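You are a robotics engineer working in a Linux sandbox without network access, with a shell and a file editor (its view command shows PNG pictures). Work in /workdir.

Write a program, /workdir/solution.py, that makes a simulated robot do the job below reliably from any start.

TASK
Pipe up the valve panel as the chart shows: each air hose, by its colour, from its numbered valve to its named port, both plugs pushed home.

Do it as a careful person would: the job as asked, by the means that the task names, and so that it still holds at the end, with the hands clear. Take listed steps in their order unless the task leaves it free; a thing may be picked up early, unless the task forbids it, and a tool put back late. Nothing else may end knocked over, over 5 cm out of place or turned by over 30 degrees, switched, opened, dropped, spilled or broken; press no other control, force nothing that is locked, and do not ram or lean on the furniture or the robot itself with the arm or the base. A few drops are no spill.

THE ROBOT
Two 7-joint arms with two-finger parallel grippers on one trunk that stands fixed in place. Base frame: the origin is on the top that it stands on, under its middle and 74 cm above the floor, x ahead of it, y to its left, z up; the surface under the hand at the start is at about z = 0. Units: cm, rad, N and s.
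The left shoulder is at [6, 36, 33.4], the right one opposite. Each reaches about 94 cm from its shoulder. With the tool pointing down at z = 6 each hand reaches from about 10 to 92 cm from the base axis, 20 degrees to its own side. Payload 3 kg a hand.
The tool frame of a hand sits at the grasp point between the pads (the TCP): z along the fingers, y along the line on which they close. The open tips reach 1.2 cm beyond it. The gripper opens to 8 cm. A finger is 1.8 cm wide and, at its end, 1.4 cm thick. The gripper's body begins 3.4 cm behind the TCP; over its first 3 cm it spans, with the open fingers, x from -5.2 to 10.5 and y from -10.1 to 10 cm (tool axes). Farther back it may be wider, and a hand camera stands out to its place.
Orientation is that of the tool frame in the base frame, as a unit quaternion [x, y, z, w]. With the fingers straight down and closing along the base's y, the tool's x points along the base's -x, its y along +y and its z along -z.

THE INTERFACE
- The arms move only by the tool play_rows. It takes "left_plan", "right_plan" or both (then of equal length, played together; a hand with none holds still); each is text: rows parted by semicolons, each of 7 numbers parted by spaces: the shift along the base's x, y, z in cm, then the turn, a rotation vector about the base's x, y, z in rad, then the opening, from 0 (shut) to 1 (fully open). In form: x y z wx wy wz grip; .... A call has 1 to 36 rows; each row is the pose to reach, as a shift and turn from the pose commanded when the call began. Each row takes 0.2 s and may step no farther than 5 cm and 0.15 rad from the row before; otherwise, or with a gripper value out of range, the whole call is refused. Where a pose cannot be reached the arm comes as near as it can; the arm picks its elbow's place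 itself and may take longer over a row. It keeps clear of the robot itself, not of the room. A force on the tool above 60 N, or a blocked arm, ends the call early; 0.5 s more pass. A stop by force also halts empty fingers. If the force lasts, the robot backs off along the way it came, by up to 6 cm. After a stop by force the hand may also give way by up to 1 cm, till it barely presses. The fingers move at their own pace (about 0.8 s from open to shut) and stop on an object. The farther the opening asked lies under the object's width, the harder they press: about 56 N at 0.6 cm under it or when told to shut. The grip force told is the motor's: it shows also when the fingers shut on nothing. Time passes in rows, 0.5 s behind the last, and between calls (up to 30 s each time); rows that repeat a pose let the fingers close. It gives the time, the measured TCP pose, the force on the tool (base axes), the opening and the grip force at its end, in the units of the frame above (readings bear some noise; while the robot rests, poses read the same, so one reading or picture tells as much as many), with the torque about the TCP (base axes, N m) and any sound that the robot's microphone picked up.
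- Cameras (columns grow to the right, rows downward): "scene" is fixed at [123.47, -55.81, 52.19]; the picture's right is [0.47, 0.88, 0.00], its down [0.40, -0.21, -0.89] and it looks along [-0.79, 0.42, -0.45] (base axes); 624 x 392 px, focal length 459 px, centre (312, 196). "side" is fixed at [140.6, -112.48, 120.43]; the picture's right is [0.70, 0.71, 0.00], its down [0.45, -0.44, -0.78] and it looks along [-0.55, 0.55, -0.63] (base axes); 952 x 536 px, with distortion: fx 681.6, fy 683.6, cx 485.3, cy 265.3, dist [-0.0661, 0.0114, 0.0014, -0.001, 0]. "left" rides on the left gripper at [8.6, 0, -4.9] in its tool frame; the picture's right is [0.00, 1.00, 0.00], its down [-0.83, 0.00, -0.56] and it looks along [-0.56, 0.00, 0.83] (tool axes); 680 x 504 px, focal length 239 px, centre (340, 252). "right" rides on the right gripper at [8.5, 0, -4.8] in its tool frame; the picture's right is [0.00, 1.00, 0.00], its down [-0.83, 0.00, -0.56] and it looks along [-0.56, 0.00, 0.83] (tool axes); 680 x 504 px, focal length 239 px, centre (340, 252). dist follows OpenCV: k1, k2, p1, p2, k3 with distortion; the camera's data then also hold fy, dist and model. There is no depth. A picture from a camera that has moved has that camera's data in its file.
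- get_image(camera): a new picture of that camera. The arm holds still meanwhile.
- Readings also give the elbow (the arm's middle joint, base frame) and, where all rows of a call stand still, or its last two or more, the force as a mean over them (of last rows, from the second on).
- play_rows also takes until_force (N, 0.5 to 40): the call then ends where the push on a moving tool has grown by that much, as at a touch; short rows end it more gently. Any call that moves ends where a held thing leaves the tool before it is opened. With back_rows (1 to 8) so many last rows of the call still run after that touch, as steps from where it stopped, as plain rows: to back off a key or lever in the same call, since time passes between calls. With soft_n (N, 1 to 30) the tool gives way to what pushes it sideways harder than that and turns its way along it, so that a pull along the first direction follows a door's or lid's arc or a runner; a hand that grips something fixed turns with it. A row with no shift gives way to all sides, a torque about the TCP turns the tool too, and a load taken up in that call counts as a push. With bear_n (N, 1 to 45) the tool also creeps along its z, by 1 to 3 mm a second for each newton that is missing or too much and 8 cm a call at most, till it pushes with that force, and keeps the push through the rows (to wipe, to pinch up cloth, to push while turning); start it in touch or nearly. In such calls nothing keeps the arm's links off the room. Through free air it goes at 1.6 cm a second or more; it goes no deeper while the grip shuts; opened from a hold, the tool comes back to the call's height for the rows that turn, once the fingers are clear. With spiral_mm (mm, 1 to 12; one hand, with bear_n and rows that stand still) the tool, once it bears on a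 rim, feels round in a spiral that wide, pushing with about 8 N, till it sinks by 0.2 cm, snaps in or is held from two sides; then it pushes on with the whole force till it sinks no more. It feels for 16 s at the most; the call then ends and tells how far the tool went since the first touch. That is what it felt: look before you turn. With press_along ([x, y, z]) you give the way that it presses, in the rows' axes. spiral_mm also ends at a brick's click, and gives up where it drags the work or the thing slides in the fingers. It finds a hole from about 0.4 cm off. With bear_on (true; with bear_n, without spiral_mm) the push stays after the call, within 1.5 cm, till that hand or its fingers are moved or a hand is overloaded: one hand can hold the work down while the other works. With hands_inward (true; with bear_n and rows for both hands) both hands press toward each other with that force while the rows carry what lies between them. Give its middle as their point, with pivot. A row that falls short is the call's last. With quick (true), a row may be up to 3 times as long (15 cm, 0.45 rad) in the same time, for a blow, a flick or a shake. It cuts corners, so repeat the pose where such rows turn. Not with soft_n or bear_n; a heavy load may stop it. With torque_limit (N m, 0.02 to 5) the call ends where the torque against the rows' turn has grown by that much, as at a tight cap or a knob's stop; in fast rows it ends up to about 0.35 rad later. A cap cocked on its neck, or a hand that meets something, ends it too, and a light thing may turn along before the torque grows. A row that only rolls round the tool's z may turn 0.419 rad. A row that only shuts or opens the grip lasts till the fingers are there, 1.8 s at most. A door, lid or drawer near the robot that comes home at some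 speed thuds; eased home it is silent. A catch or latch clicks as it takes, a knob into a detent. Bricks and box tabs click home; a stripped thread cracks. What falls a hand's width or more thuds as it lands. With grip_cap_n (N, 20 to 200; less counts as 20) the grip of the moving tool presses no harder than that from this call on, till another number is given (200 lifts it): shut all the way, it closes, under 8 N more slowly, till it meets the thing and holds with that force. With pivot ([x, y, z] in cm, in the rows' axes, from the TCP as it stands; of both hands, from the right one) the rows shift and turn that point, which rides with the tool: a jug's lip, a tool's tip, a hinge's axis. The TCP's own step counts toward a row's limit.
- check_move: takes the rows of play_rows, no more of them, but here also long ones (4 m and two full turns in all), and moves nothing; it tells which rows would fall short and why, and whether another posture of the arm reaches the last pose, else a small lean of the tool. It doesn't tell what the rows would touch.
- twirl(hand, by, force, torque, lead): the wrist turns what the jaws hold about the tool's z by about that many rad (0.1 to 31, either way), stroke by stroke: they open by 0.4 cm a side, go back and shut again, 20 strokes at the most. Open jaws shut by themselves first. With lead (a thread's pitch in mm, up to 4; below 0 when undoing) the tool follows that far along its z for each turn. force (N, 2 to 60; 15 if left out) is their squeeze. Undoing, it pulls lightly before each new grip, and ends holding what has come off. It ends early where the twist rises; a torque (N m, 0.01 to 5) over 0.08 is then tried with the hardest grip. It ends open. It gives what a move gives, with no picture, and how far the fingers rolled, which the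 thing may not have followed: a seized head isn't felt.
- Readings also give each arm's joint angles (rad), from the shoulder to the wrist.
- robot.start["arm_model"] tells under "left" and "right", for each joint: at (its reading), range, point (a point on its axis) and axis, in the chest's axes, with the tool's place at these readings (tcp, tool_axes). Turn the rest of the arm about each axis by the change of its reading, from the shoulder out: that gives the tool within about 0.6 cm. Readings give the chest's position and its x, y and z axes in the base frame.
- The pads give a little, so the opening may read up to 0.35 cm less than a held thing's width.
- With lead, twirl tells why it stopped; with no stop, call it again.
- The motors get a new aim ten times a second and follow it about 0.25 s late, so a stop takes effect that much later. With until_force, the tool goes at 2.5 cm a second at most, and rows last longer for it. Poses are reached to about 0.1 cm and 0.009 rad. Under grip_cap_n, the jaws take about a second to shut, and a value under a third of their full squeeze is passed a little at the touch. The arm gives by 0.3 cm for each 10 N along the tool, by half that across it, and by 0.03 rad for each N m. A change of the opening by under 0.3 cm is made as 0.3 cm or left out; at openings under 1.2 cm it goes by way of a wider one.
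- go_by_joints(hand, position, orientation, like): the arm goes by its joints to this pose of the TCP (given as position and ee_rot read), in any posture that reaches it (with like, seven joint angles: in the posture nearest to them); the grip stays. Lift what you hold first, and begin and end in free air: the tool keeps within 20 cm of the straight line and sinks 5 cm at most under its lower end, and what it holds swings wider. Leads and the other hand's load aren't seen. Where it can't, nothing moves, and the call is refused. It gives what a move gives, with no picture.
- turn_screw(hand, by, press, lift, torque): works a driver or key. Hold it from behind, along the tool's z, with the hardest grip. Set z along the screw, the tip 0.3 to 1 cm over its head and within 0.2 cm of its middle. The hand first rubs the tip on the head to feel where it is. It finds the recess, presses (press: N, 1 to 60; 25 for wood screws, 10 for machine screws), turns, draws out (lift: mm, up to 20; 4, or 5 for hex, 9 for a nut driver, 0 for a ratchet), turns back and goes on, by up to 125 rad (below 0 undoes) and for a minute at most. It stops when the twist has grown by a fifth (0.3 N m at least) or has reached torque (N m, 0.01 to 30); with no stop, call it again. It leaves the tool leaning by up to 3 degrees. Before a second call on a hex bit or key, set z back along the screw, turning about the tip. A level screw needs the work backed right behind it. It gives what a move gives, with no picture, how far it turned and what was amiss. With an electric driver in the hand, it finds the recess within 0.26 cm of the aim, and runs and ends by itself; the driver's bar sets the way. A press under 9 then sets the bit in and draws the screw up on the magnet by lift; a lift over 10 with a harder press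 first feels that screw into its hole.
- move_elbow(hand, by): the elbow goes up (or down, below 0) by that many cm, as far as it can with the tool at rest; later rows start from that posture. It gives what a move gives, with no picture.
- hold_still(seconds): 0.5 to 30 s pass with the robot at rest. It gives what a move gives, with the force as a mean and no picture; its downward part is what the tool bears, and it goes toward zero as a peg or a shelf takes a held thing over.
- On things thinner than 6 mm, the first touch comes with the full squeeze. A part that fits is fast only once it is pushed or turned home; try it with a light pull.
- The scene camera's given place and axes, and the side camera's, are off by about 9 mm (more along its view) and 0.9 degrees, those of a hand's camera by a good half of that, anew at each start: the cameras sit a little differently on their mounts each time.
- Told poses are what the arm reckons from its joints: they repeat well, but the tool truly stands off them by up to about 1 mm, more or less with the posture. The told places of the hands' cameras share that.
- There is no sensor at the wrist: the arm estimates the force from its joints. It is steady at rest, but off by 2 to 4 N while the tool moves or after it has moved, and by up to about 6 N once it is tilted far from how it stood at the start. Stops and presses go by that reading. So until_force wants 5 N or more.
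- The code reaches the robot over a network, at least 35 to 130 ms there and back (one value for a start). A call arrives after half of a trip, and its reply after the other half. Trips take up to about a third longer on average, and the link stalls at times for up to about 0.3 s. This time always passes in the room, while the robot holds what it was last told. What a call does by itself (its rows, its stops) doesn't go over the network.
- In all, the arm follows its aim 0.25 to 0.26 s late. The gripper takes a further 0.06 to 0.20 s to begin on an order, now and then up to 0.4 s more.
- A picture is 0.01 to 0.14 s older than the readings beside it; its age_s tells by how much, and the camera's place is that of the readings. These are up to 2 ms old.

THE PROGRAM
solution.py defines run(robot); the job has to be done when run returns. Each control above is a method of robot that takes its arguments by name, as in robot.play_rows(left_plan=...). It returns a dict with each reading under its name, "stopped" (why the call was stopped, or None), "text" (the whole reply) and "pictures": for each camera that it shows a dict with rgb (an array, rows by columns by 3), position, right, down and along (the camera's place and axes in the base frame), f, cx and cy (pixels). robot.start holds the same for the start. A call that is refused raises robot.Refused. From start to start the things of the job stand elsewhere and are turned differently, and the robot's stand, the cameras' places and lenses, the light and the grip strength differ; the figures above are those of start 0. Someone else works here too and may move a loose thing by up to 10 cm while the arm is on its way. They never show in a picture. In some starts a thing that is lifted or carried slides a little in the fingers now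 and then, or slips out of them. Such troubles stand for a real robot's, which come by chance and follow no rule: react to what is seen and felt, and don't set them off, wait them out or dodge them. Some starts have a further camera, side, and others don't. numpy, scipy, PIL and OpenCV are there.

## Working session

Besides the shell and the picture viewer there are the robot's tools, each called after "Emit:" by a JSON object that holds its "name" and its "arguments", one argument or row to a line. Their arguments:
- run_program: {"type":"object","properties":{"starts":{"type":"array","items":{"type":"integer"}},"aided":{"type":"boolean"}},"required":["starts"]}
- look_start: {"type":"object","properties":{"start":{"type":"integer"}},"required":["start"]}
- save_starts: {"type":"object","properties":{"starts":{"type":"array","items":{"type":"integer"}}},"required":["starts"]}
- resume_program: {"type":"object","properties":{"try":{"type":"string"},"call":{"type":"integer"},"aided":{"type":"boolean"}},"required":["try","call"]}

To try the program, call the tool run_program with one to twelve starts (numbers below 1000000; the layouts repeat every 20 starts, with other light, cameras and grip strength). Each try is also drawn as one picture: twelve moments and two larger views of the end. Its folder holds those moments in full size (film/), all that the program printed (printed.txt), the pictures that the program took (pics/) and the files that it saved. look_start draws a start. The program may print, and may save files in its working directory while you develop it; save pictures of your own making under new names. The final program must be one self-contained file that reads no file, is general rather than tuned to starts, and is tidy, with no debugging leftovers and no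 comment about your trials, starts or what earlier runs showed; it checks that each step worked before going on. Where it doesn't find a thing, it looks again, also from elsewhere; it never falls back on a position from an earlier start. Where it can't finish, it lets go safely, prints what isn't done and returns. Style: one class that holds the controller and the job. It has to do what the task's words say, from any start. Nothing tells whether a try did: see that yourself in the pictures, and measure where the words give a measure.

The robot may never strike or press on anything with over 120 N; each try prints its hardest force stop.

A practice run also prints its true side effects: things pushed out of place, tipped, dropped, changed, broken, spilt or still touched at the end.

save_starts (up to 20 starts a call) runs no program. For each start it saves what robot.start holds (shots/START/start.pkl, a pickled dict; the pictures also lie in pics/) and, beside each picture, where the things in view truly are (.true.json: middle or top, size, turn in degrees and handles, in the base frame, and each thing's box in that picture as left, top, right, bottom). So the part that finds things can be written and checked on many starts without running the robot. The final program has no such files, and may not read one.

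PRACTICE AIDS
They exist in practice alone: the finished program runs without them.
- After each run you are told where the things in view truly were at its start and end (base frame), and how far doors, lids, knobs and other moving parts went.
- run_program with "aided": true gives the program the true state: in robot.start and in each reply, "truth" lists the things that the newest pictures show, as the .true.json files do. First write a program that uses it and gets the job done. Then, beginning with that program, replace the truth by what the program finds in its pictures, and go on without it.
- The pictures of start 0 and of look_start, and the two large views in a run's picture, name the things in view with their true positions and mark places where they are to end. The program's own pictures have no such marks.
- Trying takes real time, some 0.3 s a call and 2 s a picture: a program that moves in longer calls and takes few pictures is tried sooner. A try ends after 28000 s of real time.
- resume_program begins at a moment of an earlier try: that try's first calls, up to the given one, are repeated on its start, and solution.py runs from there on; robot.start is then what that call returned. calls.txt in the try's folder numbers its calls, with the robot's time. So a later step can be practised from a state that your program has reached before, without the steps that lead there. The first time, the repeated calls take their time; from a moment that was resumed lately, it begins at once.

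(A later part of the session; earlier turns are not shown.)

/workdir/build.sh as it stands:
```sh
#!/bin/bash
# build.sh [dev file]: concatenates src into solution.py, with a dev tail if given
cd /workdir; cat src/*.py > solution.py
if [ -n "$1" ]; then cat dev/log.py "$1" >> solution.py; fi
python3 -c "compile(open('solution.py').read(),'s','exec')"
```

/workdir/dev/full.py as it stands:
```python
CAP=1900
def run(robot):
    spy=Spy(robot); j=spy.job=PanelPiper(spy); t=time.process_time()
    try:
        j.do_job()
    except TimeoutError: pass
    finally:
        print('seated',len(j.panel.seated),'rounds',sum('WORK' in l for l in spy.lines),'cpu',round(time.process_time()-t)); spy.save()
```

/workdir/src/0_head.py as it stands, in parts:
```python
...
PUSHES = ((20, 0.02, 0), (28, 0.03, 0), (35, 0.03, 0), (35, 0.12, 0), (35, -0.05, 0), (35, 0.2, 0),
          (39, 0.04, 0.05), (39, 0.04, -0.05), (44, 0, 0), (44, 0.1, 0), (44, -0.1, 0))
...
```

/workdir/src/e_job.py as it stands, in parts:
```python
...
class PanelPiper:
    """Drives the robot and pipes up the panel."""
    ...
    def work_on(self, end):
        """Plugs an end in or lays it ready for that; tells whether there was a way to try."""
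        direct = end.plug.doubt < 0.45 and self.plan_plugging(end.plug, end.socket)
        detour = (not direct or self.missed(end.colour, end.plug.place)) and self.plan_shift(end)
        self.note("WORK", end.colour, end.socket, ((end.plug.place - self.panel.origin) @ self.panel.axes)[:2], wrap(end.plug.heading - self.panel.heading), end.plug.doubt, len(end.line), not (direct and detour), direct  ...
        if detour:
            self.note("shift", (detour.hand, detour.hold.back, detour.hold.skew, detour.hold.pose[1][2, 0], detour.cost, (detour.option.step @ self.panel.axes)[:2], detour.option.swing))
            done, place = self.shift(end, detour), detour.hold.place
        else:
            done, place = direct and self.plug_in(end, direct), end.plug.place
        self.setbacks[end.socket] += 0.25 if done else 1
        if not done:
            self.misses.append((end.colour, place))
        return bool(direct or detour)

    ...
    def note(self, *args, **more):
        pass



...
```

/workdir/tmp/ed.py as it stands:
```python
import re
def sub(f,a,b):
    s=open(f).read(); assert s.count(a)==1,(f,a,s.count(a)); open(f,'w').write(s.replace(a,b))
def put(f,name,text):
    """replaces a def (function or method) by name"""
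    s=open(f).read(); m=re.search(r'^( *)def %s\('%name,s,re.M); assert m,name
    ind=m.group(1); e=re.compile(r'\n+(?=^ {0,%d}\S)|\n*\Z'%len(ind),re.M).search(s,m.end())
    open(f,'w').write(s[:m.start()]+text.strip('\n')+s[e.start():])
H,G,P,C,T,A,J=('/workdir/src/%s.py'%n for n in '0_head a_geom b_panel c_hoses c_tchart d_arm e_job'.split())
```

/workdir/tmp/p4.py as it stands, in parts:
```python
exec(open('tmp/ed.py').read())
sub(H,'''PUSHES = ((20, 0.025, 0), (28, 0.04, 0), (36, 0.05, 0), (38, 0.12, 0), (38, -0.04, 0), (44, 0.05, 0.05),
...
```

View /workdir/tmp/a.png

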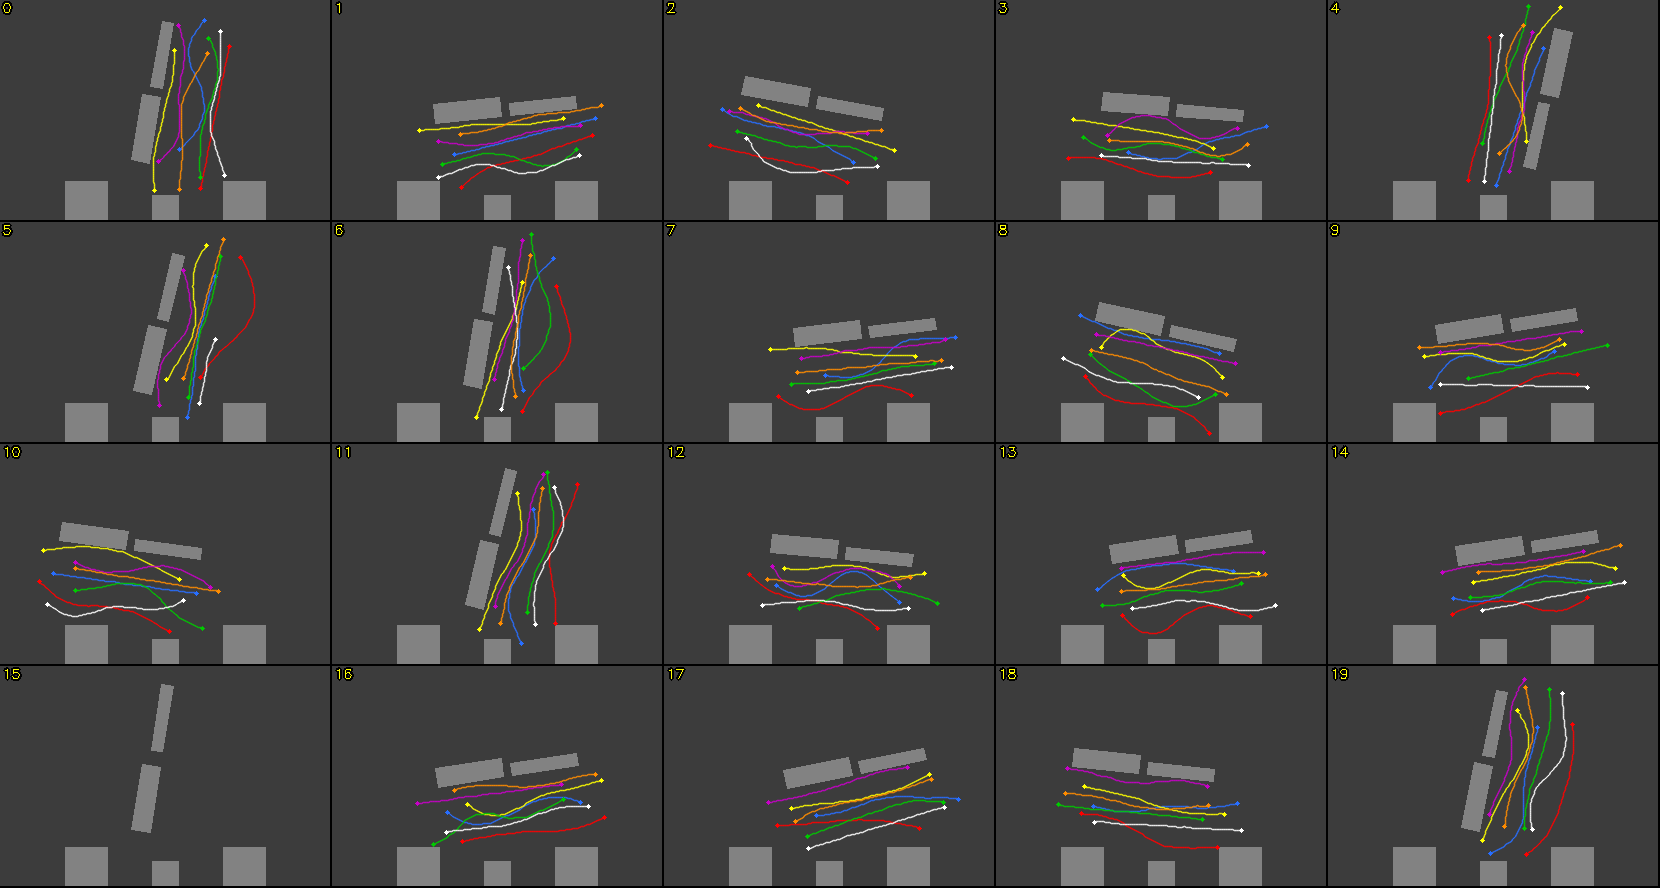

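```bash
cd /workdir && export OMP_NUM_THREADS=1 && python3 - <<'E'
exec(open('tmp/ed.py').read())
sub(J,"""        self.note("WORK",""","""        if detour and detour.cost > 20 + 12 * self.setbacks[end.socket]:
            detour = None
        self.note("WORK",""")
sub(J,"""        if not done:
            self.misses.append((end.colour, place))
""","""        if not done and (direct or detour):
            self.misses.append((end.colour, place))
""")
E
sed 's/CAP=1900/CAP=2200/' dev/full.py > dev/force.py; cat >> dev/force.py <<'E'

_ph=PanelPiper.push_home; _P=PUSHES
def _forced(self,hand,mouth,rest):
    global PUSHES
    self.nf=getattr(self,'nf',0)
    cut=traceback.extract_stack()[-2].name=='insert' and self.nf<2 and len(self.panel.seated) in(1,4)
    self.nf+=cut; PUSHES=((13,0,0),) if cut else _P
    return _ph(self,hand,mouth,rest)
PanelPiper.push_home=_forced
E
sed -i 's/CAP=1900/CAP=2200/' dev/full.py; ./build.sh dev/force.py
```

```text
(no output)
```

Emit:
{"name": "run_program", "arguments": {
  "starts": [1,8,4,14,12,17,18,15,10,19,6,11],
  "aided": true
}}

```text
start 1: the program ran to its end; ended at 1722 s after 867 calls; force stops 0; side effects: none; picture: runs/014_start1/film.png
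truly, at the start (base frame, cm): blue air hose middle [33.5, -12.4, -0.5]; blue hose plug middle [25.5, 18.3, -0.2], turned 130.0 degrees; blue hose plug middle [41.4, -43.1, -0.2], turned -58.0 degrees; red air hose middle [23.8, -12.3, -0.4]; red hose plug middle [10.8, 16.0, -0.2], turned -85.0 degrees; red hose plug middle [33.6, -42.4, -0.2], turned 122.0 degrees; yellow air hose middle [38.9, 2.7, -0.5]; yellow hose plug middle [36.4, 34.3, -0.2], turned -42.0 degrees; yellow hose plug middle [41.4, -28.8, -0.2], turned 180.0 degrees; green air hose middle [23.4, -6.6, -0.2]; green hose plug middle [21.1, 24.1, -0.2], turned -155.0 degrees; green hose plug middle [27.6, -35.6, -0.2], turned -47.0 degrees; black air hose middle [33.5, -5.9, -0.4]; black hose plug middle [31.0, 25.2, -0.2], turned -22.0 degrees; black hose plug middle [38.7, -37.1, -0.2], turned -85.0 degrees; white air hose middle [19.3, -5.6, -0.5]
truly, at the end (base frame, cm): blue air hose middle [30.8, 0.1, 1.3]; blue hose plug middle [39.2, 25.5, 3.1], turned 96.0 degrees; blue hose plug middle [43.5, -16.9, 3.1], turned -133.0 degrees; red air hose middle [29.6, -0.5, 2.3]; red hose plug middle [39.6, 21.3, 3.1], turned 82.0 degrees; red hose plug middle [42.7, -8.5, 3.1], turned -84.0 degrees; yellow air hose middle [26.7, 1.2, 0.7]; yellow hose plug middle [40.0, 17.1, 3.1], turned -84.0 degrees; yellow hose plug middle [43.1, -12.7, 3.1], turned -84.0 degrees; green air hose middle [29.0, -5.8, 1.1]; green hose plug middle [40.5, 13.0, 3.1], turned 70.0 degrees; green hose plug middle [44.4, -25.2, 3.1], turned 95.0 degrees; black air hose middle [27.8, -7.1, 0.5]; black hose plug middle [40.9, 8.8, 3.1], turned 45.0 degrees; black hose plug middle [43.9, -21.1, 3.1], turned -85.0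 degrees; white air hose middle [31.3, -12.2, 1.3]
seated 14 rounds 43 cpu 105

start 8: the program ran to its end; ended at 1382 s after 684 calls; force stops 0; side effects: none; picture: runs/014_start8/film.png
truly, at the start (base frame, cm): blue air hose middle [43.4, 5.6, -0.2]; blue hose plug middle [52.5, 35.7, 0.1], turned -44.0 degrees; blue hose plug middle [36.1, -25.1, 0.1], turned 15.0 degrees; red air hose middle [12.6, 7.0, -0.2]; red hose plug middle [25.4, 34.3, 0.1], turned -56.0 degrees; red hose plug middle [0.6, -21.1, 0.1], turned -47.0 degrees; yellow air hose middle [39.1, -0.1, 0.1]; yellow hose plug middle [39.3, 27.0, 0.2], turned -41.0 degrees; yellow hose plug middle [25.5, -27.3, 0.1], turned -59.0 degrees; green air hose middle [19.5, 5.5, -0.2]; green hose plug middle [35.1, 32.2, 0.1], turned -17.0 degrees; green hose plug middle [16.9, -23.2, 0.1], turned -140.0 degrees; black air hose middle [38.1, -1.9, -0.2]; black hose plug middle [44.7, 29.1, 0.1], turned 49.0 degrees; black hose plug middle [31.4, -32.9, 0.1], turned 101.0 degrees; white air hose middle [23.6, 14.1, -0.1]
truly, at the end (base frame, cm): blue air hose middle [32.9, 9.6, 1.0]; blue hose plug middle [40.3, -13.9, 3.4], turned 84.0 degrees; red air hose middle [31.7, 14.6, 1.4]; red hose plug middle [42.1, -5.7, 3.4], turned -141.0 degrees; yellow air hose middle [30.7, 8.3, 1.1]; yellow hose plug middle [41.1, -9.8, 3.4], turned 129.0 degrees; green air hose middle [29.5, -1.3, 1.4]; green hose plug middle [38.4, -22.1, 3.4], turned 113.0 degrees; black air hose middle [29.9, 3.1, 1.2]; black hose plug middle [39.4, -18.0, 3.4], turned 97.0 degrees; white air hose middle [27.5, -8.7, 1.2]; white hose plug middle [36.6, -30.3, 3.4], turned 79.0 degrees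; orange air hose middle [26.3, -10.9, 1.4]; orange hose plug middle [44.1, 3.1, 3.4], turned -47.0 degrees; orange hose plug middle [37.5, -26.2, 3.4], turned 168.0 degrees; air chart middle [64.2, -6.0, 13.1], turned -103.0 degrees
seated 14 rounds 32 cpu 79

start 4: the program ran to its end; ended at 1434 s after 679 calls; force stops 0; side effects: none; picture: runs/014_start4/film.png
truly, at the start (base frame, cm): blue air hose middle [42.8, -12.0, 0.0]; blue hose plug middle [72.8, -22.4, 0.3], turned -1.0 degrees; blue hose plug middle [12.8, -1.7, 0.3], turned -4.0 degrees; red air hose middle [46.0, 4.4, 0.0]; red hose plug middle [77.4, 1.6, 0.3], turned 63.0 degrees; red hose plug middle [15.2, 11.3, 0.3], turned -47.0 degrees; yellow air hose middle [63.4, -16.7, 0.1]; yellow hose plug middle [91.1, -29.5, 0.3], turned -62.0 degrees; yellow hose plug middle [32.5, -15.3, 0.3], turned -170.0 degrees; green air hose middle [61.1, -5.5, 0.3]; green hose plug middle [91.0, -15.7, 0.3], turned 46.0 degrees; green hose plug middle [31.2, 4.6, 0.3], turned -32.0 degrees; black air hose middle [49.2, -12.7, 0.2]; black hose plug middle [80.0, -17.8, 0.3], turned -91.0 degrees; black hose plug middle [18.2, -7.6, 0.3], turned 40.0 degrees; white air hose middle [46.4, 0.3, 0.0]
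truly, at the end (base frame, cm): blue air hose middle [62.9, -10.3, 1.6]; blue hose plug middle [80.3, -26.4, 3.6], turned -16.0 degrees; blue hose plug middle [38.8, -17.1, 3.6], turned 158.0 degrees; red air hose middle [63.8, -7.9, 1.3]; red hose plug middle [76.2, -25.5, 3.6], turned -177.0 degrees; red hose plug middle [46.9, -19.0, 3.6], turned 124.0 degrees; yellow air hose middle [56.1, -7.9, 1.6]; yellow hose plug middle [72.1, -24.6, 3.6], turned -175.0 degrees; yellow hose plug middle [42.8, -18.0, 3.6], turned 167.0 degrees; green air hose middle [54.1, -7.1, 1.5]; green hose plug middle [68.0, -23.7, 3.6], turned -152.0 degrees; green hose plug middle [30.6, -15.3, 3.6], turned -11.0 degrees; black air hose middle [56.5, -8.4, 1.3]; black hose plug middle [63.9, -22.8, 3.6], turned 174.0 degrees; black hose plug middle [34.7, -16.2, 3.6], turned -12.0 degrees; white air hose middle [45.2, -5.0, 1.3]
seated 14 rounds 27 cpu 75

start 14: the program ran to its end; ended at 1619 s after 821 calls; force stops 0; side effects: none; picture: runs/014_start14/film.png
truly, at the start (base frame, cm): blue air hose middle [30.3, -12.7, -0.5]; blue hose plug middle [25.4, 17.4, -0.2], turned -1.0 degrees; blue hose plug middle [33.3, -43.1, -0.2], turned 0.0 degrees; red air hose middle [22.0, -12.6, -0.5]; red hose plug middle [18.9, 18.0, -0.2], turned 110.0 degrees; red hose plug middle [25.3, -42.7, -0.2], turned -147.0 degrees; yellow air hose middle [38.6, -23.2, -0.5]; yellow hose plug middle [32.9, 7.9, -0.2], turned 102.0 degrees; yellow hose plug middle [39.2, -54.2, -0.2], turned 18.0 degrees; green air hose middle [30.7, -21.3, -0.4]; green hose plug middle [25.8, 9.7, -0.2], turned -111.0 degrees; green hose plug middle [32.5, -52.7, -0.2], turned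 24.0 degrees; black air hose middle [42.1, -9.1, -0.5]; black hose plug middle [37.5, 22.2, -0.2], turned 136.0 degrees; black hose plug middle [46.6, -40.4, -0.2], turned 142.0 degrees; white air hose middle [26.3, -27.4, -0.4]
truly, at the end (base frame, cm): blue air hose middle [31.4, -10.7, 0.8]; blue hose plug middle [40.2, 13.2, 3.1], turned 32.0 degrees; blue hose plug middle [47.1, -28.8, 3.1], turned -154.0 degrees; red air hose middle [28.7, -8.7, 1.0]; red hose plug middle [40.8, 9.0, 3.1], turned 57.0 degrees; red hose plug middle [45.8, -20.5, 3.1], turned 138.0 degrees; yellow air hose middle [33.7, -17.8, 0.9]; yellow hose plug middle [41.5, 4.9, 3.1], turned -52.0 degrees; yellow hose plug middle [46.5, -24.7, 3.1], turned -84.0 degrees; green air hose middle [31.9, -19.8, 1.0]; green hose plug middle [42.2, 0.8, 3.1], turned -75.0 degrees; green hose plug middle [48.5, -37.1, 3.1], turned 169.0 degrees; black air hose middle [33.7, -24.7, 0.9]; black hose plug middle [42.9, -3.4, 3.1], turned -76.0 degrees; black hose plug middle [47.8, -33.0, 3.1], turned -91.0 degrees; white air hose middle [33.3, -27.1, 1.1]
seated 14 rounds 40 cpu 101

start 12: the program ran to its end; ended at 1835 s after 907 calls; force stops 0; side effects: none; picture: runs/014_start12/film.png
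truly, at the start (base frame, cm): blue air hose middle [31.2, -4.9, -0.1]; blue hose plug middle [30.7, 23.2, 0.0], turned -29.0 degrees; blue hose plug middle [24.1, -31.3, 0.0], turned -124.0 degrees; red air hose middle [24.0, 7.1, -0.3]; red hose plug middle [36.0, 35.6, 0.0], turned -29.0 degrees; red hose plug middle [12.3, -21.6, 0.0], turned -40.0 degrees; yellow air hose middle [38.2, -11.3, -0.2]; yellow hose plug middle [39.0, 20.0, 0.0], turned -37.0 degrees; yellow hose plug middle [36.7, -42.3, 0.0], turned 85.0 degrees; green air hose middle [27.0, -17.6, -0.2]; green hose plug middle [21.2, 13.1, 0.1], turned -75.0 degrees; green hose plug middle [23.5, -48.2, 0.0], turned 15.0 degrees; black air hose middle [35.3, -2.6, -0.1]; black hose plug middle [38.6, 25.3, 0.1], turned -143.0 degrees; black hose plug middle [31.5, -31.4, 0.0], turned -133.0 degrees; white air hose middle [22.5, -2.0, -0.2]
truly, at the end (base frame, cm): blue air hose middle [31.5, 2.9, 1.6]; blue hose plug middle [45.3, 24.2, 3.3], turned 63.0 degrees; blue hose plug middle [41.1, -18.1, 3.4], turned -63.0 degrees; red air hose middle [30.7, 3.8, 1.3]; red hose plug middle [44.9, 20.1, 3.3], turned -89.0 degrees; red hose plug middle [41.9, -9.8, 3.3], turned -95.0 degrees; yellow air hose middle [31.7, 1.4, 2.7]; yellow hose plug middle [44.5, 15.9, 3.3], turned 70.0 degrees; yellow hose plug middle [41.5, -14.0, 3.3], turned -95.0 degrees; green air hose middle [29.1, -7.8, 1.1]; green hose plug middle [44.1, 11.7, 3.3], turned -63.0 degrees; green hose plug middle [40.3, -26.5, 3.3], turned 16.0 degrees; black air hose middle [27.9, -9.4, 0.9]; black hose plug middle [43.6, 7.5, 3.3], turned -65.0 degrees; black hose plug middle [40.7, -22.4, 3.3], turned 109.0 degrees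; white air hose middle [34.0, -11.0, 2.2]
seated 14 rounds 36 cpu 98

start 17: the program ran to its end; ended at 2201 s after 1090 calls; force stops 1, the hardest at 60 N; side effects: none; picture: runs/014_start17/film.png
truly, at the start (base frame, cm): blue air hose middle [33.8, -26.1, 0.1]; blue hose plug middle [27.7, 4.8, 0.5], turned 82.0 degrees; blue hose plug middle [35.3, -57.4, 0.5], turned -66.0 degrees; red air hose middle [24.6, -9.2, 0.2]; red hose plug middle [23.2, 22.4, 0.5], turned -102.0 degrees; red hose plug middle [22.2, -40.6, 0.5], turned -95.0 degrees; yellow air hose middle [36.5, -14.3, 0.1]; yellow hose plug middle [31.0, 16.8, 0.5], turned -139.0 degrees; yellow hose plug middle [46.1, -44.2, 0.5], turned -167.0 degrees; green air hose middle [28.5, -20.4, 0.3]; green hose plug middle [18.6, 9.6, 0.5], turned 53.0 degrees; green hose plug middle [33.8, -51.2, 0.5], turned -151.0 degrees; black air hose middle [41.6, -3.8, 0.1]; black hose plug middle [33.9, 26.9, 0.5], turned 87.0 degrees; black hose plug middle [49.0, -34.5, 0.5], turned 47.0 degrees; white air hose middle [22.2, -21.0, 0.1]
truly, at the end (base frame, cm): blue air hose middle [32.1, -8.0, 1.5]; blue hose plug middle [39.7, 16.5, 3.8], turned 86.0 degrees; blue hose plug middle [48.3, -25.2, 3.8], turned 102.0 degrees; red air hose middle [29.5, -6.9, 1.7]; red hose plug middle [40.5, 12.4, 3.7], turned 14.0 degrees; red hose plug middle [46.6, -17.0, 3.8], turned -87.0 degrees; yellow air hose middle [31.8, -11.5, 1.2]; yellow hose plug middle [41.3, 8.3, 3.8], turned 101.0 degrees; yellow hose plug middle [47.5, -21.1, 3.8], turned 104.0 degrees; green air hose middle [32.7, -16.5, 1.6]; green hose plug middle [42.3, 4.2, 3.8], turned -54.0 degrees;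 green hose plug middle [50.0, -33.4, 3.8], turned -175.0 degrees; black air hose middle [32.5, -15.8, 1.9]; black hose plug middle [43.1, 0.0, 3.7], turned -8.0 degrees; black hose plug middle [49.2, -29.3, 3.7], turned -147.0 degrees; white air hose middle [26.0, -12.6, 1.2]
seated 13 rounds 51 cpu 124

start 18: the program ran to its end; ended at 1131 s after 519 calls; force stops 0; side effects: none; picture: runs/014_start18/film.png
truly, at the start (base frame, cm): blue air hose middle [30.9, -1.4, 0.8]; blue hose plug middle [31.7, 29.9, 0.7], turned -105.0 degrees; blue hose plug middle [32.8, -32.8, 0.7], turned 146.0 degrees; red air hose middle [19.0, 5.7, 0.5]; red hose plug middle [28.4, 35.3, 0.7], turned 149.0 degrees; red hose plug middle [13.3, -24.7, 0.7], turned 60.0 degrees; yellow air hose middle [33.3, 3.8, 0.4]; yellow hose plug middle [40.5, 34.5, 0.7], turned 106.0 degrees; yellow hose plug middle [28.3, -27.3, 0.7], turned 83.0 degrees; green air hose middle [29.1, 14.2, 0.3]; green hose plug middle [32.2, 45.8, 0.7], turned -97.0 degrees; green hose plug middle [26.1, -17.4, 0.7], turned -98.0 degrees; black air hose middle [44.1, 10.8, 0.3]; black hose plug middle [48.7, 42.0, 0.7], turned 121.0 degrees; black hose plug middle [40.9, -20.4, 0.7], turned 14.0 degrees; white air hose middle [22.8, -2.3, 0.3]
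truly, at the end (base frame, cm): blue air hose middle [34.8, 16.8, 1.5]; blue hose plug middle [44.4, -4.3, 4.0], turned 48.0 degrees; red air hose middle [33.1, 16.6, 1.9]; red hose plug middle [45.3, 4.0, 4.0], turned -17.0 degrees; yellow air hose middle [33.7, 11.9, 1.5]; yellow hose plug middle [44.8, -0.2, 4.0], turned -88.0 degrees; green air hose middle [32.1, 8.1, 1.7]; green hose plug middle [43.5, -12.6, 4.0], turned -69.0 degrees; black air hose middle [31.2, 7.5, 1.8]; black hose plug middle [44.0, -8.5, 3.9], turned 85.0 degrees; white air hose middle [31.3, 0.4, 2.4]; white hose plug middle [46.6, 17.2, 4.0], turned -94.0 degrees; white hose plug middle [42.6, -21.0, 4.0], turned -79.0 degrees; orange air hose middle [31.2, 2.1, 1.6]; orange hose plug middle [46.2, 13.0, 4.0], turned -90.0 degrees; orange hose plug middle [43.1, -16.9, 4.0], turned -125.0 degrees
seated 14 rounds 20 cpu 46

start 15: the program ran to its end; ended at 1074 s after 486 calls; force stops 0; side effects: none; picture: runs/014_start15/film.png
truly, at the start (base frame, cm): blue air hose middle [48.6, -11.4, 0.3]; blue hose plug middle [17.4, -8.4, 0.7], turned -112.0 degrees; blue hose plug middle [79.9, -12.2, 0.7], turned -143.0 degrees; red air hose middle [53.6, -28.2, 0.3]; red hose plug middle [24.8, -21.9, 0.7], turned 48.0 degrees; red hose plug middle [84.8, -28.7, 0.7], turned 79.0 degrees; yellow air hose middle [56.0, -6.1, 0.3]; yellow hose plug middle [24.4, -4.7, 0.7], turned 147.0 degrees; yellow hose plug middle [87.6, -8.6, 0.7], turned -144.0 degrees; green air hose middle [38.8, -17.5, 0.4]; green hose plug middle [7.1, -17.6, 0.7], turned -142.0 degrees; green hose plug middle [70.1, -14.6, 0.7], turned -142.0 degrees; black air hose middle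 [57.2, -1.5, 0.3]; black hose plug middle [25.6, 1.1, 0.7], turned 13.0 degrees; black hose plug middle [88.8, -4.0, 0.7], turned 23.0 degrees; white air hose middle [38.5, -16.6, 0.3]
truly, at the end (base frame, cm): blue air hose middle [42.5, -8.3, 1.4]; blue hose plug middle [21.4, 6.7, 3.9], turned -7.0 degrees; blue hose plug middle [63.5, 0.5, 3.9], turned -52.0 degrees; red air hose middle [37.3, -10.5, 1.5]; red hose plug middle [25.5, 6.1, 3.9], turned 26.0 degrees; red hose plug middle [55.2, 1.8, 3.9], turned -111.0 degrees; yellow air hose middle [50.3, -7.7, 1.9]; yellow hose plug middle [29.7, 5.4, 3.9], turned 155.0 degrees; yellow hose plug middle [59.4, 1.1, 3.9], turned 171.0 degrees; green air hose middle [50.0, -11.0, 1.7]; green hose plug middle [33.8, 4.9, 3.9], turned 28.0 degrees; green hose plug middle [71.8, -0.7, 3.9], turned 172.0 degrees; black air hose middle [50.8, -12.7, 2.0]; black hose plug middle [38.0, 4.3, 4.0], turned -9.0 degrees; black hose plug middle [67.7, -0.1, 3.9], turned -9.0 degrees; white air hose middle [56.8, -10.0, 2.6]
seated 14 rounds 18 cpu 48

start 10: the program ran to its end; ended at 1856 s after 851 calls; force stops 0; side effects: none; picture: runs/014_start10/film.png
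truly, at the start (base frame, cm): blue air hose middle [32.3, 18.3, -0.1]; blue hose plug middle [36.7, 49.7, 0.3], turned -159.0 degrees; blue hose plug middle [27.9, -13.1, 0.3], turned 88.0 degrees; red air hose middle [21.3, 28.1, -0.1]; red hose plug middle [32.8, 56.4, 0.3], turned -53.0 degrees; red hose plug middle [10.7, -1.2, 0.3], turned -6.0 degrees; yellow air hose middle [45.4, 23.8, 0.0]; yellow hose plug middle [47.4, 54.7, 0.3], turned 161.0 degrees; yellow hose plug middle [34.8, -5.6, 0.3], turned -113.0 degrees; green air hose middle [26.2, 10.8, 0.1]; green hose plug middle [29.4, 40.4, 0.3], turned 27.0 degrees; green hose plug middle [12.0, -16.0, 0.3], turned 166.0 degrees; black air hose middle [38.3, 9.6, -0.1]; black hose plug middle [41.6, 40.4, 0.3], turned -36.0 degrees; black hose plug middle [31.4, -20.0, 0.3], turned 12.0 degrees; white air hose middle [20.4, 23.1, 0.1]
truly, at the end (base frame, cm): blue air hose middle [35.2, 25.4, 1.2]; blue hose plug middle [50.7, 45.7, 3.5], turned 62.0 degrees; blue hose plug middle [44.9, 3.5, 3.5], turned 141.0 degrees; red air hose middle [33.4, 28.7, 1.7]; red hose plug middle [50.2, 41.5, 3.5], turned 70.0 degrees; red hose plug middle [46.0, 11.8, 3.5], turned -165.0 degrees; yellow air hose middle [36.1, 24.8, 1.7]; yellow hose plug middle [49.6, 37.4, 3.6], turned 95.0 degrees; yellow hose plug middle [45.4, 7.6, 3.6], turned -138.0 degrees; green air hose middle [32.9, 14.7, 1.2]; green hose plug middle [49.0, 33.2, 3.5], turned 82.0 degrees; green hose plug middle [43.7, -4.8, 3.5], turned -131.0 degrees; black air hose middle [31.5, 15.1, 1.5]; black hose plug middle [48.4, 29.0, 3.5], turned -97.0 degrees; black hose plug middle [44.3, -0.7, 3.5], turned 90.0 degrees; white air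 hose middle [32.2, 8.8, 1.6]
seated 14 rounds 35 cpu 89

start 19: the program ran to its end; ended at 1443 s after 687 calls; force stops 1, the hardest at 60 N; side effects: none; picture: runs/014_start19/film.png
truly, at the start (base frame, cm): blue air hose middle [36.4, -12.9, 0.2]; blue hose plug middle [10.8, 0.8, 0.5], turned 23.0 degrees; blue hose plug middle [66.9, -19.7, 0.5], turned -38.0 degrees; red air hose middle [37.9, -30.5, 0.2]; red hose plug middle [10.9, -16.0, 0.5], turned 48.0 degrees; red hose plug middle [68.6, -35.6, 0.5], turned -120.0 degrees; yellow air hose middle [46.0, -8.0, 0.2]; yellow hose plug middle [17.4, 4.7, 0.5], turned 153.0 degrees; yellow hose plug middle [74.9, -10.9, 0.5], turned -35.0 degrees; green air hose middle [52.9, -20.5, 0.2]; green hose plug middle [22.0, -14.0, 0.5], turned -115.0 degrees; green hose plug middle [83.9, -25.1, 0.5], turned -100.0 degrees; black air hose middle [58.7, -6.3, 0.2]; black hose plug middle [28.6, 1.8, 0.5], turned 175.0 degrees; black hose plug middle [88.9, -13.3, 0.5], turned 75.0 degrees; white air hose middle [51.7, -26.0, 0.2]
truly, at the end (base frame, cm): blue air hose middle [42.6, -11.1, 1.2]; blue hose plug middle [22.7, 5.1, 3.8], turned 158.0 degrees; blue hose plug middle [64.4, -3.4, 3.8], turned -27.0 degrees; red air hose middle [39.1, -13.4, 1.7]; red hose plug middle [26.8, 4.3, 3.8], turned 176.0 degrees; red hose plug middle [56.2, -1.7, 3.8], turned -135.0 degrees; yellow air hose middle [45.7, -13.8, 1.5]; yellow hose plug middle [30.9, 3.4, 3.8], turned -11.0 degrees; yellow hose plug middle [60.3, -2.5, 3.9], turned 60.0 degrees; green air hose middle [49.7, -13.6, 1.5]; green hose plug middle [35.0, 2.6, 3.8], turned -11.0 degrees; green hose plug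 middle [72.6, -5.0, 3.8], turned -12.0 degrees; black air hose middle [49.5, -15.1, 1.5]; black hose plug middle [39.1, 1.8, 3.8], turned 31.0 degrees; black hose plug middle [68.5, -4.3, 3.8], turned -43.0 degrees; white air hose middle [56.4, -13.9, 1.6]
seated 14 rounds 29 cpu 65

start 6: the program ran to its end; ended at 1846 s after 859 calls; force stops 0; side effects: none; picture: runs/014_start6/film.png
truly, at the start (base frame, cm): blue air hose middle [50.1, -12.8, 0.3]; blue hose plug middle [19.2, -11.6, 0.6], turned -118.0 degrees; blue hose plug middle [78.0, -25.1, 0.6], turned -48.0 degrees; red air hose middle [36.6, -26.6, 0.2]; red hose plug middle [10.4, -11.8, 0.6], turned -135.0 degrees; red hose plug middle [65.5, -27.0, 0.6], turned -118.0 degrees; yellow air hose middle [37.3, -0.9, 0.2]; yellow hose plug middle [7.3, 9.3, 0.6], turned 145.0 degrees; yellow hose plug middle [67.2, -10.8, 0.6], turned -133.0 degrees; green air hose middle [57.6, -20.1, 0.2]; green hose plug middle [29.7, -12.6, 0.6], turned 111.0 degrees; green hose plug middle [88.1, -15.5, 0.6], turned 68.0 degrees; black air hose middle [55.1, -6.4, 0.4]; black hose plug middle [24.5, 1.3, 0.6], turned -153.0 degrees; black hose plug middle [86.3, -11.3, 0.6], turned 143.0 degrees; white air hose middle [42.9, -6.9, 0.6]
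truly, at the end (base frame, cm): blue air hose middle [43.5, -9.4, 1.8]; blue hose plug middle [22.5, 6.0, 3.9], turned 137.0 degrees; blue hose plug middle [64.5, -1.3, 3.9], turned -176.0 degrees; red air hose middle [40.4, -12.0, 1.7]; red hose plug middle [26.7, 5.3, 3.9], turned -2.0 degrees; red hose plug middle [56.2, 0.1, 3.9], turned 176.0 degrees; yellow air hose middle [46.3, -9.2, 1.5]; yellow hose plug middle [30.8, 4.6, 3.8], turned -10.0 degrees; yellow hose plug middle [60.3, -0.7, 3.9], turned -9.0 degrees; green air hose middle [52.9, -12.7, 1.6]; green hose plug middle [34.9, 3.9, 3.8], turned 121.0 degrees; green hose plug middle [72.7, -2.8, 3.9], turned -119.0 degrees; black air hose middle [49.4, -10.8, 2.2]; black hose plug middle [39.0, 3.1, 3.9], turned 63.0 degrees; black hose plug middle [68.6, -2.1, 3.9], turned 171.0 degrees; white air hose middle [56.6, -11.5, 1.9]
seated 14 rounds 39 cpu 103

start 11: the program ran to its end; ended at 1363 s after 663 calls; force stops 3, the hardest at 96 N; side effects: none; picture: runs/014_start11/film.png
truly, at the start (base frame, cm): blue air hose middle [35.6, -10.7, -0.4]; blue hose plug middle [6.2, -10.5, -0.2], turned -83.0 degrees; blue hose plug middle [65.6, -16.5, -0.2], turned 8.0 degrees; red air hose middle [46.6, -27.5, -0.5]; red hose plug middle [15.7, -26.3, -0.2], turned 32.0 degrees; red hose plug middle [76.3, -36.3, -0.2], turned -167.0 degrees; yellow air hose middle [41.8, -3.8, -0.5]; yellow hose plug middle [12.5, 7.5, -0.2], turned 178.0 degrees; yellow hose plug middle [72.0, -9.1, -0.2], turned -96.0 degrees; green air hose middle [50.4, -21.1, -0.5]; green hose plug middle [20.1, -13.6, -0.2], turned -135.0 degrees; green hose plug middle [81.2, -22.9, -0.2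], turned -136.0 degrees; black air hose middle [51.4, -10.5, -0.5]; black hose plug middle [22.3, 1.2, -0.2], turned -92.0 degrees; black hose plug middle [81.1, -20.5, -0.2], turned 53.0 degrees; white air hose middle [44.6, -23.1, -0.3]
truly, at the end (base frame, cm): blue air hose middle [42.9, -11.8, 1.0]; blue hose plug middle [22.8, 4.9, 3.1], turned 162.0 degrees; blue hose plug middle [64.2, -5.0, 3.1], turned -173.0 degrees; red air hose middle [38.9, -14.1, 1.2]; red hose plug middle [26.9, 4.2, 3.1], turned 77.0 degrees; red hose plug middle [56.1, -3.0, 3.1], turned -36.0 degrees; yellow air hose middle [45.8, -14.3, 1.0]; yellow hose plug middle [31.0, 3.2, 3.1], turned -13.0 degrees; yellow hose plug middle [60.1, -4.0, 3.1], turned -14.0 degrees; green air hose middle [50.3, -15.3, 0.9]; green hose plug middle [35.1, 2.2, 3.1], turned 17.0 degrees; green hose plug middle [72.4, -7.0, 3.1], turned -164.0 degrees; black air hose middle [51.3, -15.4, 0.8]; black hose plug middle [39.1, 1.1, 3.1], turned -19.0 degrees; black hose plug middle [68.3, -6.0, 3.1], turned -17.0 degrees; white air hose middle [56.6, -16.7, 1.0]
seated 14 rounds 30 cpu 73
```

```bash
cd /workdir; rm -rf runs/014*/pics; cp -r src tmp/src_v2; python3 tmp/s.py 014_start{17,11,19} | grep -vE " [lr]\.[0-9]+R? w1.[45] f[0-9.]+( P[0-9./]+)? OK$" | cut -c1-220
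```

```text
== 014_start17
55 t80 bla10 (52,2,-1.7)
55 t80 yel2 (-2,9,1.6) S:r b0 k0.4 l0.0 c8 (-7,0,0.0) o3.3/1 w1.4
73 t121 bla10 (52,2,-1.7) S:r b34 k1.1 l0.6 c19 (-8,24,-1.0) o6.2/2 w0.4
92 t157 ora12 (62,9,-1.4) S:r b0 k-0.4 l-0.3 c4 (0,4,0.0) o3.2/4 w1.4
111 t193 yel8 (53,6,-1.2) S:r b7 k0.8 l-0.0 c6 (17,9,0.0) o3.5/1 w0.4
132 t232 bla4 (-5,4,0.9) S:r b9 k0 l0.0 c5 (3,6,0.0) o1.6/1 w0.4
173 t307 ora6 (-0,14,1.8) r.32 w1.4 f0.9 BEHIND P28/0.03/0 OK
227 t434 yel2 (8,11,1.4) r.32 w1.5 T99 f0.7 P28/0.03/0 OK
250 t485 bla10 (52,14,-0.5) d0.27 l.32 h0.4 w1.4 f1.0 BEHIND P35/0.12/0 OK
309 t612 whi5 (1,28,1.6) S:r b0 k-0.4 l-0.0 c5 (-0,-14,-1.0) o3.1/1 w1.4
328 t656 whi5 (0,15,0.9) r.32 h0.5 w1.4 f1.0 P28/0.03/0 OK
351 t713 red7 (52,29,-1.9) S:r b9 k-0.4 l0.6 c7 (16,-19,1.0) o2.1/1 w0.4
369 t759 red7 (68,3,-1.0) S:r b0 k-0.4 l0.0 c4 (2,3,-0.5) o3.0/4 w1.4
410 t849 red7 (59,9,-1.2) r.50 h0.5 w1.4 f1.0 P28/0.03/0 OK
435 t902 yel8 (63,15,-1.6) r.32 cannot follow 16/18:ik cannot follow 16/18:ik
449 t917 yel8 (63,15,-1.6) blk r.32 S:r b5 k0 l0.0 c4 (-4,-2,0.0)R o1.6/1 w0.4
468 t955 yel8 (59,13,-1.9) r.32 h0.4 w1.4 f0.8 P28/0.03/0 OK
491 t1008 blu9 (55,18,-1.6) l.32 h0.4 w1.4 f1.2 BEHIND P28/0.03/0 OK
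525 t1085 gre11 (64,20,-1.6) r.38 h1.3 w2.3
568 t1165 gre11 (64,20,-1.4) blk r.38 S:l b9 k0 l0.3 c3 (0,-4,0.0) o1.6/1 w0.4
616 t1272 whi13 (42,29,-1.7) d0.70 L46 S:l b7 k-0.8 l0.3 c5 (12,-15,0.0) o3.4/1 hinf w3.4
630 t1302 whi13 (63,23,-1.4) d0.70 S:r b5 k0 l-0.3 c3 (7,-12,0.0)R o1.6/1 w0.4
655 t1356 whi13 (70,11,-1.4) d0.55 S:r b5 k0 l0.0 c3 (-2,3,0.0) o1.6/1 w0.4
673 t1392 whi13 (68,15,-1.3) d0.53 S:r b5 k0 l0.3 c3 (-2,4,0.0) o1.6/1 cannot follow 9/11:ik
683 t1407 whi13 (68,15,-1.3) d0.59 S:r b7 k0 l-0.3 c3 (-2,4,0.0) o1.6/1 w0.4
705 t1446 whi13 (40,26,-1.7) d0.71 L38 S:l b7 k0 l0.3 c7 (7,-7,0.5) o1.6/1 w0.4
727 t1495 whi13 (74,17,-1.6) d0.69 S:r b5 k0 l0.0 c3 (-4,-2,0.0) o1.6/1 w0.4
749 t1537 whi13 (71,16,-1.4) d0.57 S:r b5 k0 l0.0 c2 (-2,-3,0.0) o1.6/1 w0.4
767 t1572 whi13 (69,12,-1.3) d0.50 S:r b5 k0 l0.0 c3 (-0,4,0.0) o1.6/1 w0.4
785 t1607 whi13 (65,17,-1.2) d0.75 L60 S:r b5 k0 l0.3 c2 (0,4,0.0)RR o1.6/1 cannot follow 9/11:ik
798 t1629 whi13 (67,16,-1.2) d0.75 S:r b12 k0 l0.3 c4 (3,-7,0.0) o1.6/1 w0.4
819 t1668 whi13 (72,10,-1.2) d0.65 S:r b9 k0 l0.0 c3 (-2,4,0.0) o1.6/1 w0.4
837 t1703 whi13 (70,13,-1.2) d0.67 S:r b5 k0 l0.0 c3 (-0,4,0.0) o1.6/1 w0.4
855 t1738 whi13 (44,24,-1.7) d0.63 L41 S:l b5 k0 l0.3 c8 (-12,-7,1.5) o1.5/1 h3.5 w1.4
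872 t1766 whi13 (66,18,-1.2) d0.71 L60 S:r b7 k0 l0.3 c3 (2,-4,0.0) o1.6/1 w0.4
895 t1810 whi13 (71,14,-1.2) d0.66 S:r b5 k0 l0.0 c3 (-0,4,0.5) o1.6/1 w0.4
913 t1846 whi13 (57,22,-1.4) d0.78 L49 S:l b5 k0 l0.3 c3 (2,-4,0.0) o1.6/1 w0.4
936 t1895 whi13 (70,18,-1.5) d0.74 L60 S:r b5 k0 l0.0 c3 (-2,-4,0.0) o1.6/1 w0.4
957 t1935 whi13 (70,15,-1.4) d0.67 S:r b7 k0 l0.0 c3 (-4,-1,0.0) o1.6/1 w0.4
975 t1969 whi13 (69,13,-1.3) d0.45 S:r b0 k0 l0.0 c2 (-1,7,0.5) o2.2/3 w1.4
993 t2006 whi13 (44,26,-1.7) d0.74 L42 S:l b9 k-0.4 l0.3 c9 (2,-7,1.0) o2.1/1 w0.4
1017 t2058 whi13 (69,20,-1.7) d0.70 S:r b5 k0 l0.0 c3 (-4,-6,0.0)R o1.6/1 w0.4
1041 t2102 whi13 (68,13,-1.3) d0.59 S:r b7 k0 l0.3 c3 (-0,4,0.5) o1.6/1 !1048: the force on the tool passed its limit at 60 w0.4
1063 t2141 whi13 (41,26,-1.9) d0.66 L41 S:l b7 k-0.4 l0.3 c7 (-12,-8,1.5) o2.1/1 w0.4
1085 t2188 whi13 (45,12,-0.7) r.38
== 014_start11
52 t84 yel8 (51,3,-1.2) S:r b12 k0.8 l-0.0 c14 (-8,17,0.0) o3.5/4 w0.4
69 t115 bla4 (0,5,1.4) S:r b7 k-0.8 l-0.3 c12 (5,9,0.5) o2.6/10 w0.4
106 t184 yel2 (-10,0,1.4) S:r b19 k-0.8 l0.6 c12 (7,18,1.0) o3.5/1 w0.3
125 t226 yel2 (1,14,0.5) l.32 z0.96 p0.04 h1.0 w1.4 f0.9 BEHIND P20/0.02/0 OK
197 t380 blu9 (49,12,-1.5) d0.18 r.32 D0.19 z0.26 p0.16 h1.5 w2.3
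212 t400 bla4 (5,16,1.8) r.32 h0.6 w1.4 !223: the held thing left the tool; the commanded  LOST/STOP@225 w0.00
231 t430 blu9 (49,12,-1.6) d0.29 blk l.32 S:r b23 k0 l0.0 c13 (7,12,-1.5) o1.4/6 w0.4
249 t469 ora6 (10,12,1.4) r.32 h0.8 w0.0
266 t493 ora6 (10,12,1.2) blk r.32 S:r b7 k0 l0.0 c12 (19,0,0.5) o2.0/9 w0.8
308 t591 ora6 (26,10,-0.3) l.32 z0.27 p0.02 h0.3 w1.4 f0.7 P28/0.03/0 OK
329 t638 blu9 (47,13,-0.9) blk l.32 S:l b7 k0 l0.0 c4 (-2,3,1.0) o1.6/1 h0.4 w0.4
366 t718 yel8 (48,13,-0.6) r.32 h0.5 w1.5 !381: the held thing left the tool; the commanded  LOST/STOP@383 w0.00
390 t755 yel8 (48,13,-0.6) blk r.32 S:r b23 k0 l0.0 c7 (-4,1,0.5) o1.4/3 w0.4
410 t793 bla4 (7,10,1.6) d0.25 S:r b5 k-0.4 l0.6 c9 (-5,5,0.0) o2.3/1 w0.4 !426: the force on the tool passed its limit at 74 !427: the force on the tool passed its limit at 74 !428: the force on the tool passed its limi
433 t838 bla10 (66,9,-1.5) S:r b0 k-0.4 l0.3 c6 (-8,11,0.0) o3.1/3 w1.4
516 t1033 bla10 (60,22,-2.4) r.38 w1.4 T83 f0.7 P20/0.02/0 OK
562 t1144 yel8 (42,16,-0.6) l.32 h0.9 w0.0
579 t1174 yel8 (42,17,-0.5) blk r.32 S:r b12 k0.4 l0.0 c5 (1,4,-1.0) o1.6/7 h0.5 w0.4
620 t1270 red1 (2,35,1.6) d0.44 L55 S:l b5 k0 l-0.3 c4 (3,-14,-1.0) o1.6/1 w0.4
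641 t1315 red1 (-1,14,0.8) l.32 w1.4 f1.3 OK INSPECT True 14 INSPECT True 14
== 014_start19
48 t83 yel8 (54,6,-0.8) S:r b7 k0 l-0.0 c9 (8,12,1.5) o1.5/1 w0.3
64 t113 bla4 (6,3,1.4) S:l b9 k-1.1 l-0.3 c13 (-5,18,-1.5) o5.6/8 w0.4
86 t156 yel2 (12,7,1.2) S:l b0 k-0.4 l0.6 c7 (-13,5,-0.5) o3.2/2 w1.4
103 t193 bla10 (56,8,-1.1) S:r b7 k0 l-0.0 c6 (-5,5,1.5) o1.4/13 w0.3
122 t230 ora6 (4,10,1.5) S:l b7 k-0.4 l0.0 c8 (-6,4,-1.5) o2.2/1 w0.3
164 t322 ora12 (56,10,-1.4) r.70R w1.4 f1.0 BEHIND P35/-0.05/0 OK
200 t401 bla10 (46,11,0.1) r.32 h0.3 w1.4 f0.5 P35/0.2/0 OK
253 t520 yel2 (-3,12,1.0) l.32 w1.3 T96 f0.5 x@269 f0.4 P35/0.2/0 OK
285 t595 whi5 (3,21,1.6) l.32 h1.4 w2.2
298 t612 gre3 (4,20,1.6) l.32 h1.0 w2.3
311 t630 whi5 (3,21,1.6) blk l.32 S:l b19 k0 l0.0 c7 (-5,-9,-1.5) o1.5/1 w0.3
327 t666 bla4 (4,10,0.1) l.32 h0.4 w1.4 T101 f0.5 P35/-0.05/0 OK
351 t722 whi5 (5,19,2.8) l.32 h0.4 w1.4 f0.6 P35/0.12/0 OK
374 t777 gre3 (5,15,1.3) l.32 h0.5 w1.4 T98 f0.6 P35/0.12/0 OK
473 t1015 yel8 (59,18,-1.2) r.32 h0.5 w1.2
494 t1048 yel8 (59,18,-1.2) blk r.32 S:r b5 k-0.4 l0.0 c5 (-3,6,0.0) o2.3/7 w0.4
511 t1083 yel8 (56,24,-1.0) r.32 h0.3 w1.2
528 t1108 red1 (-8,24,1.0) S:l b0 k0 l0.0 c3 (11,-8,0.0) o2.6/2 w1.4
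572 t1204 gre11 (60,25,-1.2) r.38 !582: the force on the tool passed its limit at 60 h0.7 w0.0
591 t1234 yel8 (56,24,-1.0) blk r.32 S:r b15 k0 l0.0 c5 (-3,-3,0.0) o1.6/1 w0.3
607 t1266 gre11 (60,25,-1.5) blk r.38 S:r b15 k-0.8 l0.0 c6 (-5,5,0.0) o3.4/1 w0.4
623 t1299 gre11 (57,33,-1.7) r.38 w1.4 f0.9 BEHIND P35/0.12/0 OK
659 t1378 yel8 (56,26,-2.3) r.32 w1.4 f0.9 P35/0.12/0 OK INSPECT True 14 INSPECT True 14
```

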